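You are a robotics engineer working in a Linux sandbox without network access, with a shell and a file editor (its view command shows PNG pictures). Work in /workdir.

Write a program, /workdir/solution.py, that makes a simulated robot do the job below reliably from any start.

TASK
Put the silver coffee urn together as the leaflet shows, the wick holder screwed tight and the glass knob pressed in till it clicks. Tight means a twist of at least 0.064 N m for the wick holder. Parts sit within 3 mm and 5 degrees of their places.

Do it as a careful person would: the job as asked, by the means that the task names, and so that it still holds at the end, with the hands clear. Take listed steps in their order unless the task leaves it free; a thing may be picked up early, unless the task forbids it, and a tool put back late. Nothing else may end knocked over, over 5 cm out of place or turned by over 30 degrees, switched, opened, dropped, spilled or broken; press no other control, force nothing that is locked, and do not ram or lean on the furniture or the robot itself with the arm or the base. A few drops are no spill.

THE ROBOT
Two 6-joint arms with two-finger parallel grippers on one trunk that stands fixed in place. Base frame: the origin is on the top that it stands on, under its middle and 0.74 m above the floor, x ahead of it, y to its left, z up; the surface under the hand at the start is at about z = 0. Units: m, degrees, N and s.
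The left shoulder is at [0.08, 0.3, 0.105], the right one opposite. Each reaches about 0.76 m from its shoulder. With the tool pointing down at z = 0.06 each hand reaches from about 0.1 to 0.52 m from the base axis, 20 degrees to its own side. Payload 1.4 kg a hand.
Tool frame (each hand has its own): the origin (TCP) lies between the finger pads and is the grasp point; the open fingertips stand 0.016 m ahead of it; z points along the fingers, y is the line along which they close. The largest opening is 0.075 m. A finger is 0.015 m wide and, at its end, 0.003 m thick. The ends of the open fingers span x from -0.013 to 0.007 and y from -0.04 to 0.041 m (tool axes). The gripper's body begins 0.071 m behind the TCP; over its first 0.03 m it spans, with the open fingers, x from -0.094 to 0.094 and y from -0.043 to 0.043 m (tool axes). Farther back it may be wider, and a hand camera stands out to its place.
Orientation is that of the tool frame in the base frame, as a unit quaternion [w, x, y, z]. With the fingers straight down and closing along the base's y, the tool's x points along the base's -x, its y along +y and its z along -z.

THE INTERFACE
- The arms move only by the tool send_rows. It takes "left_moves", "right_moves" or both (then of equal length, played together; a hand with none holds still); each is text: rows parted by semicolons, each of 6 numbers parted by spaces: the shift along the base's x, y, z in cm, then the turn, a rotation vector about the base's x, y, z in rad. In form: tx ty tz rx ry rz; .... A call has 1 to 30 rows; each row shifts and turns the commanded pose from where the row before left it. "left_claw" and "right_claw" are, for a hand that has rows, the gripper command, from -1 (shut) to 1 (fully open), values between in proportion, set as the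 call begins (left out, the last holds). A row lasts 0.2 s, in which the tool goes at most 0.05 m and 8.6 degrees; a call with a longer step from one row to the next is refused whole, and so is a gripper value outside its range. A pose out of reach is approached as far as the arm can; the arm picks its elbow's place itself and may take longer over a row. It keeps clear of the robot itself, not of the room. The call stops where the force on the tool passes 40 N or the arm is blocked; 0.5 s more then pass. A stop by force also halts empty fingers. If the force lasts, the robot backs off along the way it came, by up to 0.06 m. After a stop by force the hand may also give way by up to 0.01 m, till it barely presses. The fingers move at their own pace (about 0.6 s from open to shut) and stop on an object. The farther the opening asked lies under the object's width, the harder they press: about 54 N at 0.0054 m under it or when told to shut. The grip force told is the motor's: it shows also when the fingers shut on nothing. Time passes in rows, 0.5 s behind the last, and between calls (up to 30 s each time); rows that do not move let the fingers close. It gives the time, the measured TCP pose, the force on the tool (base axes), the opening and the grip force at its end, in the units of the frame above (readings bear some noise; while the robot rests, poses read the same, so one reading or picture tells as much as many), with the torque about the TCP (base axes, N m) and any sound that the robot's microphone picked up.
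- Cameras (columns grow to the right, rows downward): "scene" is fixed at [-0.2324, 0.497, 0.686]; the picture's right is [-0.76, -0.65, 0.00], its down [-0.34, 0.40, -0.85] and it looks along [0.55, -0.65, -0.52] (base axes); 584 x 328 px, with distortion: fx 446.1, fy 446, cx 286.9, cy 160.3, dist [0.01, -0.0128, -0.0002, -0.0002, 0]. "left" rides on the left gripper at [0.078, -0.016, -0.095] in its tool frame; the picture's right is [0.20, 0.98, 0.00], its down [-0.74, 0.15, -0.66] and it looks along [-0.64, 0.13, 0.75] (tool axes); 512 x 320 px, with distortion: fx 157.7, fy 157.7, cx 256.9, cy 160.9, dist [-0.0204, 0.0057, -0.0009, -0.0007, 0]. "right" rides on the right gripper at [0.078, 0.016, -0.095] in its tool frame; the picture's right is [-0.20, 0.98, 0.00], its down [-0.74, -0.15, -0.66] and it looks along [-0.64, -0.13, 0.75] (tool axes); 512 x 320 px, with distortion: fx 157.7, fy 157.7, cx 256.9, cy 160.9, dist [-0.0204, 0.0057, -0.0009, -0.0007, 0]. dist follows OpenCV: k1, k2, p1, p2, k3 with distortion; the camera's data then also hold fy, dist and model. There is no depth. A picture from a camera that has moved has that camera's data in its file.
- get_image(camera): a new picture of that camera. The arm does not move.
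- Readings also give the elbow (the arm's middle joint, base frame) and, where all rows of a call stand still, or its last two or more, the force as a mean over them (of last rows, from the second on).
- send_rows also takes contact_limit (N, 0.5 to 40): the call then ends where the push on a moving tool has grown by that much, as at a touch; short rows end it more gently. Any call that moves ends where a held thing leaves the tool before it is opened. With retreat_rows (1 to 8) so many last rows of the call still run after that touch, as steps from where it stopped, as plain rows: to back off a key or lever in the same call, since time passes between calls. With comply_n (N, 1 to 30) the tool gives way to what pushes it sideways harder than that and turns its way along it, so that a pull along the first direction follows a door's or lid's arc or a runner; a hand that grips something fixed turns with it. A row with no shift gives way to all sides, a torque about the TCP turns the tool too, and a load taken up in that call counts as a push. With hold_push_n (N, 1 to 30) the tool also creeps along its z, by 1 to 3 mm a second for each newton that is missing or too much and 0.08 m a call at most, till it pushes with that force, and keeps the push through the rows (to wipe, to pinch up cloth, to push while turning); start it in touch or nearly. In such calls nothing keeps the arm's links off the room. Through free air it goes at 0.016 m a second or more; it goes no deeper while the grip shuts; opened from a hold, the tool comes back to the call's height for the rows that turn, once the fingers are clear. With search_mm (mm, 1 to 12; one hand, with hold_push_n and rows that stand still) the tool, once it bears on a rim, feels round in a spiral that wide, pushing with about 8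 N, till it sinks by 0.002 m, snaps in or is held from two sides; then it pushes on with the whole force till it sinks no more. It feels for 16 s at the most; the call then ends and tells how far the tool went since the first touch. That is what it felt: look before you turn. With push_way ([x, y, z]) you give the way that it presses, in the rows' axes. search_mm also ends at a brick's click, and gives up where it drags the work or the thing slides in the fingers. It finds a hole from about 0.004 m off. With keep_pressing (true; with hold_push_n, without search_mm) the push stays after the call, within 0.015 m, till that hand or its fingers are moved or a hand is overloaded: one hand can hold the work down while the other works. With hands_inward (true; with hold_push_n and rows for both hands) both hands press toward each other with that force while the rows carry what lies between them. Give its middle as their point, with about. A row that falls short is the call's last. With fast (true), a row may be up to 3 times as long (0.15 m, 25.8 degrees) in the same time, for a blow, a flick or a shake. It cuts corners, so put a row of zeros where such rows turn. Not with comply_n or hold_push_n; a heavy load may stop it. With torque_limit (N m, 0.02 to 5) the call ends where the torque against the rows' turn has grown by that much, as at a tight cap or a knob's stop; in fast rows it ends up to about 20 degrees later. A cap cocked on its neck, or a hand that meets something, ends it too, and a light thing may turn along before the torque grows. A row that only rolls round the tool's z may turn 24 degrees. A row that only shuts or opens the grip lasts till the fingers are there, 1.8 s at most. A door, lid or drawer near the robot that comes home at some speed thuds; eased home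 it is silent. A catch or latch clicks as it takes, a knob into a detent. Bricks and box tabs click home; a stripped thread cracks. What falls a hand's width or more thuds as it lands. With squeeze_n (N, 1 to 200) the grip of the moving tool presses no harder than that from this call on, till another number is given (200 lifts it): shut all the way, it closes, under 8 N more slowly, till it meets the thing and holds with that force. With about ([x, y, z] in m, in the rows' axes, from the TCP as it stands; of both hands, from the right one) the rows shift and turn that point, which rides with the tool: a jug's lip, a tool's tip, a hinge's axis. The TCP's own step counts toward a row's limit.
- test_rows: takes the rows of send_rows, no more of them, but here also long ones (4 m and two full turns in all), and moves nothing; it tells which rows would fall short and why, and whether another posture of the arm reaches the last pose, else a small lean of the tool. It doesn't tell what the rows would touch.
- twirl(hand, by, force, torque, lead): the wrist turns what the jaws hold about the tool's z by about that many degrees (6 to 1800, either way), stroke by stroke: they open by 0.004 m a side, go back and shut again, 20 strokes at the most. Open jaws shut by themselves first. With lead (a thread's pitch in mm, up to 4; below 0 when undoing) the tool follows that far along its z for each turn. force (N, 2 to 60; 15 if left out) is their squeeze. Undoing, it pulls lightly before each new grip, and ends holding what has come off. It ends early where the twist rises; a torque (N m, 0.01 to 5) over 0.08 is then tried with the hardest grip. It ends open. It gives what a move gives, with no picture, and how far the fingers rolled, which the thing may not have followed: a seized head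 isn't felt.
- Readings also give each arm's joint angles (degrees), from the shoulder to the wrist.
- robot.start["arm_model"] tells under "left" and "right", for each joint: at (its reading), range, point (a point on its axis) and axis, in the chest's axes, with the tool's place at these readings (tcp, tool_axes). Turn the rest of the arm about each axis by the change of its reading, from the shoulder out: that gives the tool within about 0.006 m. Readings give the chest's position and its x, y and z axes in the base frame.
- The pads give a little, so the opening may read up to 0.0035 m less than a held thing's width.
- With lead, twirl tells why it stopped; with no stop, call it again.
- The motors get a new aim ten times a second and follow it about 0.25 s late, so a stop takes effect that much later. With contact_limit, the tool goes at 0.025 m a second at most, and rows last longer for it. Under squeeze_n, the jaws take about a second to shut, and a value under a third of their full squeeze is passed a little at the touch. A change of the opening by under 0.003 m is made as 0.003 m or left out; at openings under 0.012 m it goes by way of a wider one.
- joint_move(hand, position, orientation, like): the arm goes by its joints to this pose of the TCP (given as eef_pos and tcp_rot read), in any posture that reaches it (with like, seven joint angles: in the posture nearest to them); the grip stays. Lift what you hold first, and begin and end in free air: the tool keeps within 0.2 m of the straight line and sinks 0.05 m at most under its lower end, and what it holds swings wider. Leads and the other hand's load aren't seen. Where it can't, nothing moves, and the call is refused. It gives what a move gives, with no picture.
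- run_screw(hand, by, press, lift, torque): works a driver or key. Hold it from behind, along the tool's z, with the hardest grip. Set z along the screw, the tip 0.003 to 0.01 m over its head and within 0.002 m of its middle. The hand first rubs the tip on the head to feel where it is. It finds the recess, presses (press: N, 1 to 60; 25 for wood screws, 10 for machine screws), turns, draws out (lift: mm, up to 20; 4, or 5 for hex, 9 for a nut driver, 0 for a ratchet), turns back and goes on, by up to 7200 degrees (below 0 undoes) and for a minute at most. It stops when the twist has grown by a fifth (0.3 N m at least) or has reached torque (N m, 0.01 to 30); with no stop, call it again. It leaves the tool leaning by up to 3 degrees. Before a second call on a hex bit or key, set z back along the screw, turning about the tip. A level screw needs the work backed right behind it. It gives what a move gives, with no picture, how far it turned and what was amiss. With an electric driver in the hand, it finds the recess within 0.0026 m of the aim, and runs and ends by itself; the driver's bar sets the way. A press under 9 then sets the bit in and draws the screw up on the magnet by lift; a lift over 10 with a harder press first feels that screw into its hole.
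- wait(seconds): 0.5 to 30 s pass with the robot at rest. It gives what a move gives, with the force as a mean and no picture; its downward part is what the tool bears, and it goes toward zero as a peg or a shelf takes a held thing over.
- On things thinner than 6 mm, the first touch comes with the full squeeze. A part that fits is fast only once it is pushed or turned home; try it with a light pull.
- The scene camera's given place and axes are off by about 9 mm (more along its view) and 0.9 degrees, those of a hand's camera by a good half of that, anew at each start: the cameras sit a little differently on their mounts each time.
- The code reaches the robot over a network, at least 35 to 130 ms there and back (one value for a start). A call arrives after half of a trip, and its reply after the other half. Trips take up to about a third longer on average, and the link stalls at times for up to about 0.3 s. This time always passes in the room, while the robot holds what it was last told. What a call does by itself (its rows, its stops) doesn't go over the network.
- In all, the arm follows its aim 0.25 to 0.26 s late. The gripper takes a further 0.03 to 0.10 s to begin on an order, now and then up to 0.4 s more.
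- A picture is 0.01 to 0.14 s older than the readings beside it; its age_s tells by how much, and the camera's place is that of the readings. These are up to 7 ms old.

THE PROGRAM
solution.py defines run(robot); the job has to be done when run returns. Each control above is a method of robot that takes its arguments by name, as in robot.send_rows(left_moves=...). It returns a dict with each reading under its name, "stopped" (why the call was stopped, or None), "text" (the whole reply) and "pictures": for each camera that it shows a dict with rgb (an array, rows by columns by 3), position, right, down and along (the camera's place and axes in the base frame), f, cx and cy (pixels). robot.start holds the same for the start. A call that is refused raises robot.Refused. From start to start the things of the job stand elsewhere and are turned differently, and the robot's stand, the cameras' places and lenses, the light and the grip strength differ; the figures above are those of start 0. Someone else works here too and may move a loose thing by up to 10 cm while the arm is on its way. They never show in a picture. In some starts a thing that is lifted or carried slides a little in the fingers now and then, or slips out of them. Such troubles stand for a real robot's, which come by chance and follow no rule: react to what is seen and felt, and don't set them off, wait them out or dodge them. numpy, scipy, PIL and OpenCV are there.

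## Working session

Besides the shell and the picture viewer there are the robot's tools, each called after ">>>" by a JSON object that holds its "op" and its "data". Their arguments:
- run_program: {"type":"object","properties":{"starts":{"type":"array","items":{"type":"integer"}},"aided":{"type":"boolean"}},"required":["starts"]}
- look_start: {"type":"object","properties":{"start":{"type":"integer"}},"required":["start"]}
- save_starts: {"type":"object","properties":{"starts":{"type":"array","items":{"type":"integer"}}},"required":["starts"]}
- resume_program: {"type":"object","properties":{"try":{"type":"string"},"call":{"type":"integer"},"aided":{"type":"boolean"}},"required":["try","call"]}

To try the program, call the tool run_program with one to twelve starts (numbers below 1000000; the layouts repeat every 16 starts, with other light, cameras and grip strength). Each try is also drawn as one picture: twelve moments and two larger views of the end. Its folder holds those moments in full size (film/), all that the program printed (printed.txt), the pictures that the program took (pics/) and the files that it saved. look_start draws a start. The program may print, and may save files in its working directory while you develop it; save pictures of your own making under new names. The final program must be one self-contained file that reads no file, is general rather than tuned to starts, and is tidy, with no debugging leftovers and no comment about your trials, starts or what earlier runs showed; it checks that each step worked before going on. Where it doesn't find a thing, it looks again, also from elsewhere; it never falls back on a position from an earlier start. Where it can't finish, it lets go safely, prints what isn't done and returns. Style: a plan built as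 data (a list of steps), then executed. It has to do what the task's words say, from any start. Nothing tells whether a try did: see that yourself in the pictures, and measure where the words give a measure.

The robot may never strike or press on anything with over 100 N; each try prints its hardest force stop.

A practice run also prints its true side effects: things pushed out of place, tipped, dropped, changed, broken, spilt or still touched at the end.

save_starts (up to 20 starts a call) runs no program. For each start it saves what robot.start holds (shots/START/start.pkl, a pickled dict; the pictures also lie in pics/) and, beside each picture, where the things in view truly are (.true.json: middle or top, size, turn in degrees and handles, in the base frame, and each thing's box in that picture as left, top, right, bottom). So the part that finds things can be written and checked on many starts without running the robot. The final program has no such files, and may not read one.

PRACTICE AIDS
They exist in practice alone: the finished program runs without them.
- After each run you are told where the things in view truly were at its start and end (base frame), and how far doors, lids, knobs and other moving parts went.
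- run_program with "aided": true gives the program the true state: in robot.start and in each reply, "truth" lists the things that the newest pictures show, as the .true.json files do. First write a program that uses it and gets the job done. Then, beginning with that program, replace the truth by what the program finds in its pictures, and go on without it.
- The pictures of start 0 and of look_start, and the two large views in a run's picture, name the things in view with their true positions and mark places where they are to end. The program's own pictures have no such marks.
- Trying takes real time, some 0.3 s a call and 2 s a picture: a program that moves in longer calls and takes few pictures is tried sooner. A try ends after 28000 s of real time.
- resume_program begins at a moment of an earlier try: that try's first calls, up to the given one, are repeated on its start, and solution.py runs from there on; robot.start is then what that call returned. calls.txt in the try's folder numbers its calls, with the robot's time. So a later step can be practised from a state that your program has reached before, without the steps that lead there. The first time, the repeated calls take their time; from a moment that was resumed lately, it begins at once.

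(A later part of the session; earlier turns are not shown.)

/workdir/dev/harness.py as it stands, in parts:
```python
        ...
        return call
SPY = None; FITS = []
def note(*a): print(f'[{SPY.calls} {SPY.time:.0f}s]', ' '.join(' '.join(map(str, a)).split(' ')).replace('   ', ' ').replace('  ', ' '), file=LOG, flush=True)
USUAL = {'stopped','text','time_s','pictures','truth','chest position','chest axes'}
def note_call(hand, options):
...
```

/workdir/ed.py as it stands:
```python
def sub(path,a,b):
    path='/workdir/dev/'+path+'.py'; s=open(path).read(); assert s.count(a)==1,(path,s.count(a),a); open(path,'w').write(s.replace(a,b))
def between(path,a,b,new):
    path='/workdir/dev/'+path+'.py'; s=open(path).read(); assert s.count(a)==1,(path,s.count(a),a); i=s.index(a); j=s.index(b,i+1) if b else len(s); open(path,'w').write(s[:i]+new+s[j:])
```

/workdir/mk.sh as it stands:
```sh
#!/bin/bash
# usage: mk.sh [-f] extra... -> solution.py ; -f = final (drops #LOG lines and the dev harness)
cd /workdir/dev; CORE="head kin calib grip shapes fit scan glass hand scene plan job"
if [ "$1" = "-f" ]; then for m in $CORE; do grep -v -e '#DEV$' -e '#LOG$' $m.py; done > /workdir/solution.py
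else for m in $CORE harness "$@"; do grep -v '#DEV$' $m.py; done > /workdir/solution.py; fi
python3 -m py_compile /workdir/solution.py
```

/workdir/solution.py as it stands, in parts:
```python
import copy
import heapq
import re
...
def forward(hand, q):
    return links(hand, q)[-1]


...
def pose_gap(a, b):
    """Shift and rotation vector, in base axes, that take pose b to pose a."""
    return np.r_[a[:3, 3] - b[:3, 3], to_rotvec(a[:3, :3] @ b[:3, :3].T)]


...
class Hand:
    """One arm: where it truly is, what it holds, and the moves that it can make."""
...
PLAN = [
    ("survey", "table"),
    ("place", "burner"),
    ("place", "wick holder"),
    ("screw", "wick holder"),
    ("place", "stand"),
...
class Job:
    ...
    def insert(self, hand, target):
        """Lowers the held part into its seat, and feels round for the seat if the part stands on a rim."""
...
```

```bash
cd /workdir; sed -n '30,$p' dev/calib.py; cat dev/grip.py dev/scan.py; sed -n '40,$p' dev/glass.py
```

```text
        """Pixels of points given in the camera's frame; far outside the picture if behind it."""
        depth = np.maximum(points[..., 2], 1e-3)
        x, y = np.clip(points[..., 0] / depth, -9, 9), np.clip(points[..., 1] / depth, -9, 9)
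        k1, k2, p1, p2, k3 = self.dist
        r2 = np.minimum(x * x + y * y, 4.5)
        radial = 1 + r2 * (k1 + r2 * (k2 + r2 * k3))
        u = x * radial + 2 * p1 * x * y + p2 * (r2 + 2 * x * x)
        v = y * radial + p1 * (r2 + 2 * y * y) + 2 * p2 * x * y
        return np.stack([u, v], -1) * self.focal + self.middle

    def project(self, points):
        return self.pixels(apply(inverse(self.pose), points))

    def sees(self, pixels, border=2):
        inside = np.all((pixels >= border) & (pixels <= self.size - 1 - border), axis=-1)
        column, row = np.moveaxis(np.clip(np.rint(pixels), 0, self.size - 1).astype(int), -1, 0)
        return inside & ~self.hidden[row, column]


# --------------------------------------------------------- self-calibration
NO_LOAD = (0.0, (0.0, 0.0, 0.0))
OFFSET, MOUNT, SAG, PLAY, FOOT = (slice(k, k + 6) for k in range(0, 30, 6))
ARM_PRIOR = np.r_[np.zeros(12), 0, 0.045, 0.07, 0.28, 0.9, 0.55, 0.125, 0.02, 0.005, 0.02, 0.05, 0.025, np.zeros(6)]
ARM_SPREAD = np.r_[2, 0.6, 0.6, 2.5, 2, 3, 0.0035, 0.0025, 0.007, [0.006] * 3, 1e-4, 0.025, 0.03, 0.1, 0.3, 0.3, [0.025] * 6, [0.008] * 3, 0.005, 0.005, 1e-5]
JOINT_SLACK = np.array([0.04, 0.025, 0.025, 0.04, 0.05, 0.04])


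class ArmModel:
    """What lies between the motors' readings and the true hand: offsets, sag, play and the camera's mount."""

    def __init__(self, name, start):
        self.name = name
        self.drawn_mount = inverse(tool_reading(start, name)) @ camera_pose(start["pictures"][name])
        self.params = ARM_PRIOR.copy()

    @property
    def mount(self):
        error = self.params[MOUNT]
        return self.drawn_mount @ frame(from_rotvec(error[3:]), error[:3])

    @property
    def foot(self):
        error, base = self.params[FOOT], arm_base(self.name)
        return frame(from_rotvec(error[3:]), base + error[:3]) @ frame(None, -base)

    def bend(self, torques, flank):
        return self.params[OFFSET] + self.params[SAG] * torques - self.params[PLAY] * flank


def stereographic_rays(columns, rows):
    x, y = (columns - 300.0) / 480.0, (rows - 210.0) / 480.0
    return np.stack([2 * x, 2 * y, 1 - x * x - y * y], -1) / (1 + x * x + y * y)[..., None]


def landmarks(view):
    """Rays and descriptors of SIFT features, found on a projection that keeps shapes up to the picture's edge."""
    pixels = view.pixels(stereographic_rays(*np.meshgrid(np.arange(600.0), np.arange(420.0)))).astype(np.float32)
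    grey = cv2.remap(cv2.cvtColor(view.rgb, cv2.COLOR_RGB2GRAY), pixels, None, cv2.INTER_CUBIC, None, cv2.BORDER_REPLICATE)
    usable = cv2.erode(np.uint8(view.sees(pixels)), np.ones((9, 9), np.uint8))
    sift = cv2.SIFT_create(1200, contrastThreshold=0.012, enable_precise_upscale=True)
    keys, codes = sift.detectAndCompute(grey, usable)
    keep = [i for i, key in enumerate(keys) if key.size < 14]
    if not keep:
        return np.zeros((0, 3)), np.zeros((0, 128), np.float32)
    return stereographic_rays(*np.array([keys[i].pt for i in keep]).T), np.sqrt(codes / codes.sum(1, keepdims=True))[keep]


def pair_up(a, b):
    """Indices of descriptors that are clearly each other's best match."""
    if min(len(a), len(b)) < 10:
        return np.zeros((2, 0), int)
    likeness = a @ b.T
    rows, best = np.arange(len(a)), likeness.argmax(1)
    first, mutual = likeness[rows, best], likeness.argmax(0)[best] == rows
    likeness[rows, best] = 0
    rows = rows[mutual & (1 - first < 0.55 * (1 - likeness.max(1)))]
    return np.array([rows, best[rows]])


def epipolar_miss(a, b, baseline):
    """Angle (rad) by which two rays from the ends of a baseline fail to meet."""
    across_a, across_b = np.cross(baseline, a), np.cross(baseline, b)
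    return np.sum(across_a * b, 1) / np.sqrt(np.sum(across_a**2 + across_b**2, 1) + 1e-8)


def calibrate(arms, views):
    """Fits the arms' models so that the rays to the same landmark meet; returns the points where they do."""
    marks = [landmarks(view) for view in views]
    ends, rays = [], []
    for i, j in zip(*np.triu_indices(len(views), 1)):
        gap = pose_gap(views[i].pose, views[j].pose)
        if np.linalg.norm(gap[:3]) > 0.015 and views[i].pose[:3, 2] @ views[j].pose[:3, 2] > 0.3:
            first, second = pair_up(marks[i][1], marks[j][1])
            if len(first) >= 12:
                ends.append(np.tile([i, j], (len(first), 1)))
                rays.append(np.stack([marks[i][0][first], marks[j][0][second]], 1))
    if not ends:
        return np.zeros((0, 3))
    ends, rays = np.vstack(ends), np.vstack(rays)
    width, count = len(ARM_PRIOR), len(views)
    owner = np.array([arms.index(view.arm) for view in views])
    firmness = np.concatenate([ARM_SPREAD] * len(arms) + [JOINT_SLACK] * count)**-2.0
    columns = (6 * ends[:, :, None] + np.arange(6)).ravel()
    for scale in (0.03, 0.02, 0.012, 0.008, 0.005, 0.004, 0.003, 0.002, 0.002, 0.0015, 0.0015, 0.0015):
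        poses = np.array([view.pose for view in views])[ends]
        a, b = np.einsum("nkij,nkj->kni", poses[..., :3, :3], rays)
        baseline = poses[:, 1, :3, 3] - poses[:, 0, :3, 3]
        miss = epipolar_miss(a, b, baseline)
        slopes = np.zeros((len(miss), 12))
        for k, nudge in enumerate(1e-6 * np.eye(3)):
            slopes[:, 6 + k] = (epipolar_miss(a, b, baseline + nudge) - miss) / 1e-6
            slopes[:, 3 + k] = (epipolar_miss(a + np.cross(nudge, a), b, baseline) - miss) / 1e-6
            slopes[:, 9 + k] = (epipolar_miss(a, b + np.cross(nudge, b), baseline) - miss) / 1e-6
        slopes[:, :3] = -slopes[:, 6:9]
        weight = 1 / (1 + (miss / (2 * scale))**2) / (2 * scale)
        by_pose = sparse.csr_matrix(((slopes * weight[:, None]).ravel(), columns, 12 * np.arange(len(miss) + 1)), (len(miss), 6 * count))
        chain = np.zeros((6 * count, len(firmness)))
        for k, view in enumerate(views):
            eye = apply(inverse(view.arm.foot), view.pose[:3, 3])
            j = jacobian(view.arm.name, view.joints, eye)
            own = chain[6 * k:6 * k + 6, owner[k] * width:(owner[k] + 1) * width]
            own[:, OFFSET], own[:, SAG], own[:, PLAY] = j, j * view.torques, -j * view.flank
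            own[:, MOUNT] = np.kron(np.eye(2), view.pose[:3, :3])
            own[:, FOOT] = np.eye(6)
            own[:3, FOOT][:, 3:] = np.cross(np.eye(3), eye - arm_base(view.arm.name)).T
            chain[6 * k:6 * k + 6, len(arms) * width + 6 * k:][:, :6] = j
        drift = np.concatenate([arm.params - ARM_PRIOR for arm in arms] + [view.slack for view in views])
        info = chain.T @ (by_pose.T @ by_pose).toarray() @ chain + np.diag(firmness)
        change = -np.linalg.solve(info, chain.T @ (by_pose.T @ (miss * weight)) + firmness * drift)
        for k, arm in enumerate(arms):
            arm.params += change[k * width:(k + 1) * width]
        for view, slack in zip(views, change[len(arms) * width:].reshape(-1, 6)):
            view.slack += slack
            view.place()
    across = np.cross(a, b)
    parallax = np.sum(across**2, 1)
    distance = np.sum(np.cross(baseline, b) * across, 1) / (parallax + 1e-9)
    sound = (np.abs(miss) < 0.003) & (parallax > 0.04) & (distance > 0.05) & (distance < 0.7)
    return poses[sound, 0, :3, 3] + distance[sound, None] * a[sound]
from calib import *  #DEV

# ------------------------------------------------------------ gripper shape
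FINGER_SECTIONS = np.array([[16, -6, 6, 2.5], [8, -12, 7, 3], [-10, -22, 7, 5.5], [-52, -60, 9, 22], [-72, -85, 10, 24]]) / 1000
PALM = np.array([[x, y, z] for x, y in ((-0.094, -0.045), (-0.094, 0.045), (0.012, -0.045), (0.012, 0.045), (0.029, -0.033), (0.029, 0.033))
                 for z in (-0.071, -0.101)])


def finger_corners(width, side):
    """Corners of the finger's cross-sections, from the tip up, in the tool's frame."""
    return np.array([[[x, side * (width / 2 + y), z] for x in (far, near) for y in (0, thick)]
                     for z, far, near, thick in FINGER_SECTIONS])


def gripper_mask(view):
    mask, to_camera = np.zeros(view.rgb.shape[:2], np.uint8), inverse(view.arm.mount)
    solids = [PALM] + [corners[k:k + 2].reshape(-1, 3) for corners in (finger_corners(view.width, -1), finger_corners(view.width, 1))
                       for k in range(len(FINGER_SECTIONS) - 1)]
    for solid in solids:
        cv2.fillConvexPoly(mask, cv2.convexHull(np.int32(16 * view.pixels(apply(to_camera, solid)))), 1, shift=4)
    return cv2.dilate(mask, cv2.getStructuringElement(cv2.MORPH_ELLIPSE, (7, 7))) > 0
from fit import *  #DEV

# ------------------------------------------------------------ finding parts
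BOARD = 0.008
DIRECTIONS, BRASS, COOL = 8, 8, 9
TINTS = {"burner": (BRASS, 0.012, 0.012), "wick holder": (BRASS, 0.006, 0.009), "knob": (COOL, 0.014, 0.007)}
TILE, GRID = 0.075, 0.0025


def clue_maps(view):
    """Undistorted maps of the lines in each direction, of brass and of cool colour."""
    if not hasattr(view, "clues"):
        grid = np.dstack(np.meshgrid(np.arange(view.size[0]), np.arange(view.size[1])))
        pixels = view.pixels(np.dstack([(grid - view.middle) / view.focal, np.ones(grid.shape[:2])])).astype(np.float32)
        usable = np.float32(view.sees(pixels))
        maps = []
        for angle in np.arange(DIRECTIONS) * np.pi / DIRECTIONS:
            strength = edge_strength(view, pixels, np.float32([np.cos(angle), np.sin(angle)]))
            line = usable * strength**2 / (1 + strength**2)
            maps.append(cv2.GaussianBlur(line, (0, 0), 0.8) - 0.9 * cv2.GaussianBlur(line, (0, 0), 4))
        red, green, blue = np.moveaxis(cv2.remap(cv2.GaussianBlur(view.rgb.astype(np.float32), (0, 0), 1), pixels, None, cv2.INTER_LINEAR), -1, 0)
        total = red + green + blue + 30
        maps += [np.clip(((green - blue) / total - 0.1) / 0.06, 0, 1), np.clip(((blue - red) / total + 0.1) / 0.07, 0, 1)]
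        view.clues, view.usable = np.float16(np.array(maps) * usable), usable
    return view.clues, view.usable


def gather(view, points, layers, shifts):
    """The clues under the points, and whether they are in sight, for each shift of them all."""
    clues, usable = clue_maps(view)
    lens = np.array([[view.focal[0], 0, view.middle[0] + 0.5], [0, view.focal[1], view.middle[1] + 0.5], [0, 0, 1]]) @ view.pose[:3, :3].T
    u, v, w = np.float32(lens @ (points - view.pose[:3, 3]).T)[:, None, :] + np.float32(lens @ shifts.T)[:, :, None]
    w = 1 / np.maximum(w, 0.01)
    index = np.clip(v * w, 0, view.size[1] - 1).astype(np.int32) * view.size[0] + np.clip(u * w, 0, view.size[0] - 1).astype(np.int32)
    return clues.take(index + layers * usable.size).astype(np.float32), usable.take(index)


def tint_score(name, pose, views, shifts=np.zeros((1, 3))):
    """How far the part's colour is found inside it, and not around it."""
    if name not in TINTS:
        return np.ones(len(shifts))
    layer, height, radius = TINTS[name]
    circle = np.array([rot("z", angle)[0] for angle in range(0, 360, 45)])
    inside = apply(pose, radius * circle + height * UP)
    around = apply(pose, height * UP) + (SHAPES[name].radius + 0.009) * circle
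    found, seen = np.sum([gather(view, np.vstack([inside, around]), layer, shifts) for view in views], 0).reshape(2, -1, 2, 8).sum(3)
    return np.maximum((found / (seen + 2)) @ (1, -1), 0)


def best_views(views, point, count, limit=0.5):
    """The views that see a point from nearest by and most from above."""
    def cost(view):
        sight = view.pose[:3, 3] - point
        halo = view.project(point + 0.025 * np.vstack([np.eye(3)[:2], -np.eye(3)[:2], 0 * UP]))
        return np.linalg.norm(sight) * (1.4 - 0.4 * unit(sight)[2]) / max(view.sees(halo).mean(), 0.01)**0.7
    return [view for price, _, view in sorted((cost(v), k, v) for k, v in enumerate(views))[:count] if price < limit]


def scan(name, rest, tiles):
    """Likely poses of a part, best first: the pose rest, shifted over tiles given as (middle, views)."""
    shape, found = SHAPES[name], []
    steps = np.arange(-TILE / 2, TILE / 2, GRID)
    shifts = np.array([[x, y, 0] for x in steps for y in steps])
    for middle, views in tiles:
        pose = frame(None, (*middle, 0)) @ rest
        tint = tint_score(name, pose, views, shifts)
        if tint.max() < 0.25:
            continue
        total, count = np.zeros(len(shifts)), np.full(len(shifts), 40.0)
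        for view in views:
            points, tangents, _ = shape.edges(apply(inverse(pose), view.pose[:3, 3]), shape.radius / 8)
            every = max(1, len(points) // 50)
            points, tangents = apply(pose, points[::every]), tangents[::every] @ pose[:3, :3].T
            run = view.project(points + 1e-4 * tangents) - view.project(points)
            layers = np.rint(np.arctan2(-run[:, 0], run[:, 1]) / np.pi * DIRECTIONS).astype(np.int32) % DIRECTIONS
            clues, seen = gather(view, points, layers, shifts)
            total, count = total + clues.sum(1), count + seen.sum(1)
        score = (total / count + 0.1 * (name in TINTS)) * tint
        found.append((score.max(), frame(None, shifts[score.argmax()]) @ pose))
    return sorted(found, key=lambda item: -item[0])


def tiles_over(views, low, high):
    middles = [(x, y) for x in np.arange(low[0] + TILE / 2, high[0] + TILE / 2, TILE) for y in np.arange(low[1] + TILE / 2, high[1] + TILE / 2, TILE)]
    tiles = [(middle, best_views(views, np.r_[middle, 0.02], 4)) for middle in middles]
    return [tile for tile in tiles if tile[1]]
        steps = np.linspace(-reach, reach, 7 if reach < 0.002 else 15)
        changes = np.array(list(product(steps, steps, (-0.0008, -0.0004, 0))))
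        index = np.rint(np.interp(self.profile(axes) + changes[:, :2] @ SPOKES.T + changes[:, 2:], RADII, np.arange(len(RADII)))).astype(int)
        scores = self.merit[np.arange(len(SPOKES)), index].sum(1) - 0.015 * np.sum(changes[:, :2]**2, 1) / reach**2
        return max(scores.max(), 0), changes[scores.argmax(), :2] @ self.axes[:2]


class GlassFit:
    """The knob's place, drawn to its blue silhouette in some views and held back by a prior. Glass has no edges to go by."""

    def __init__(self, pose, views, spread, held=False):
        start = middle = apply(pose, KNOB.middle)
        for reach in (0.005, 0.004, 0.0024, 0.0012):
            self.silhouettes = [Silhouette(view, view.arm.mount if held else view.pose, middle) for view in views]
            info, pull = np.diag(spread[:3]**-2.0), (start - middle) / spread[:3]**2
            self.merits, self.sizes = np.zeros(len(views)), np.zeros(len(views))
            for k, silhouette in enumerate(self.silhouettes):
                score, shift = silhouette.match(pose[:3, :3], reach)
                self.merits[k], self.sizes[k] = score * silhouette.shown.sum(), silhouette.shown.sum()
                trust = (score / (0.003 * silhouette.distance))**2
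                info, pull = info + trust * silhouette.axes[:2].T @ silhouette.axes[:2], pull + trust * shift
            middle = middle + np.linalg.solve(info, pull)
        self.pose, self.score = frame(None, middle - start) @ pose, (self.merits.sum() / (self.sizes.sum() + 1))**2


def fit_shape(shape, pose, views, spread, screens, held=False):
    return GlassFit(pose, views, spread, held) if shape.glass else Fit(shape, pose, views, spread, screens, held)


def knob_rest(fit):
    """The way of resting that suits the knob's silhouettes best, and its lead over the best of another tilt."""
    scores = np.array([np.mean([silhouette.match(rest, 0.0012)[0] for silhouette in fit.silhouettes]) for rest in KNOB_RESTS])
    best = KNOB_RESTS[scores.argmax()]
    rival = max(score for score, rest in zip(scores, KNOB_RESTS) if abs(rest[2, 2] - best[2, 2]) > 0.01)
    return frame(best, apply(fit.pose, KNOB.middle)) @ frame(None, -KNOB.middle), scores.max() - rival
```

View /workdir/start0/pics/000_scene.png

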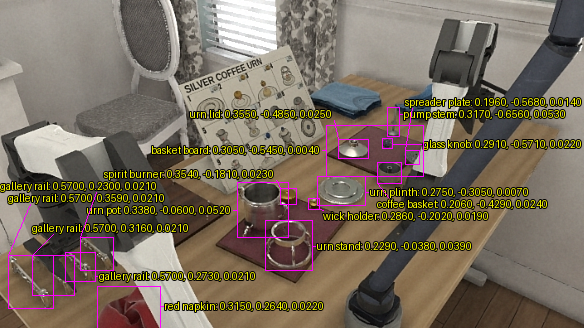

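```bash
cd /workdir; cat > /tmp/e.py <<'E'
import sys; sys.path.insert(0,'/workdir')
from ed import *
sub('hand','''    @property
    def lag(self):
        """How far the tool is from its command."""
        return pose_gap(forward(self.name, self.motors), forward(self.name, self.aim))

''','')
sub('harness','''SPY = None; FITS = []
''','''SPY = None; FITS = []
Hand.lag = property(lambda h: pose_gap(forward(h.name, h.motors), forward(h.name, h.aim)))
''')
sub('head','''import copy
''','''"""Puts the silver coffee urn together.

The hand cameras first sweep the table, which calibrates the arms and shows where the parts are. Then the steps of PLAN
are carried out in the leaflet's order. Each is checked by sight, by feel or by sound, and tried again after a trouble.
Poses are 4 x 4 matrices in the base frame; lengths are in metres and angles in degrees unless noted.
"""
import copy
''')
E
python3 /tmp/e.py; ./mk.sh -f; grep -n -i -e 'note(' -e 'peek' -e 'pickle' -e 'open(' -e 'truth' -e '#DEV' -e '#LOG' solution.py | head; cp solution.py final_v1.py
```

```text
(no output)
```

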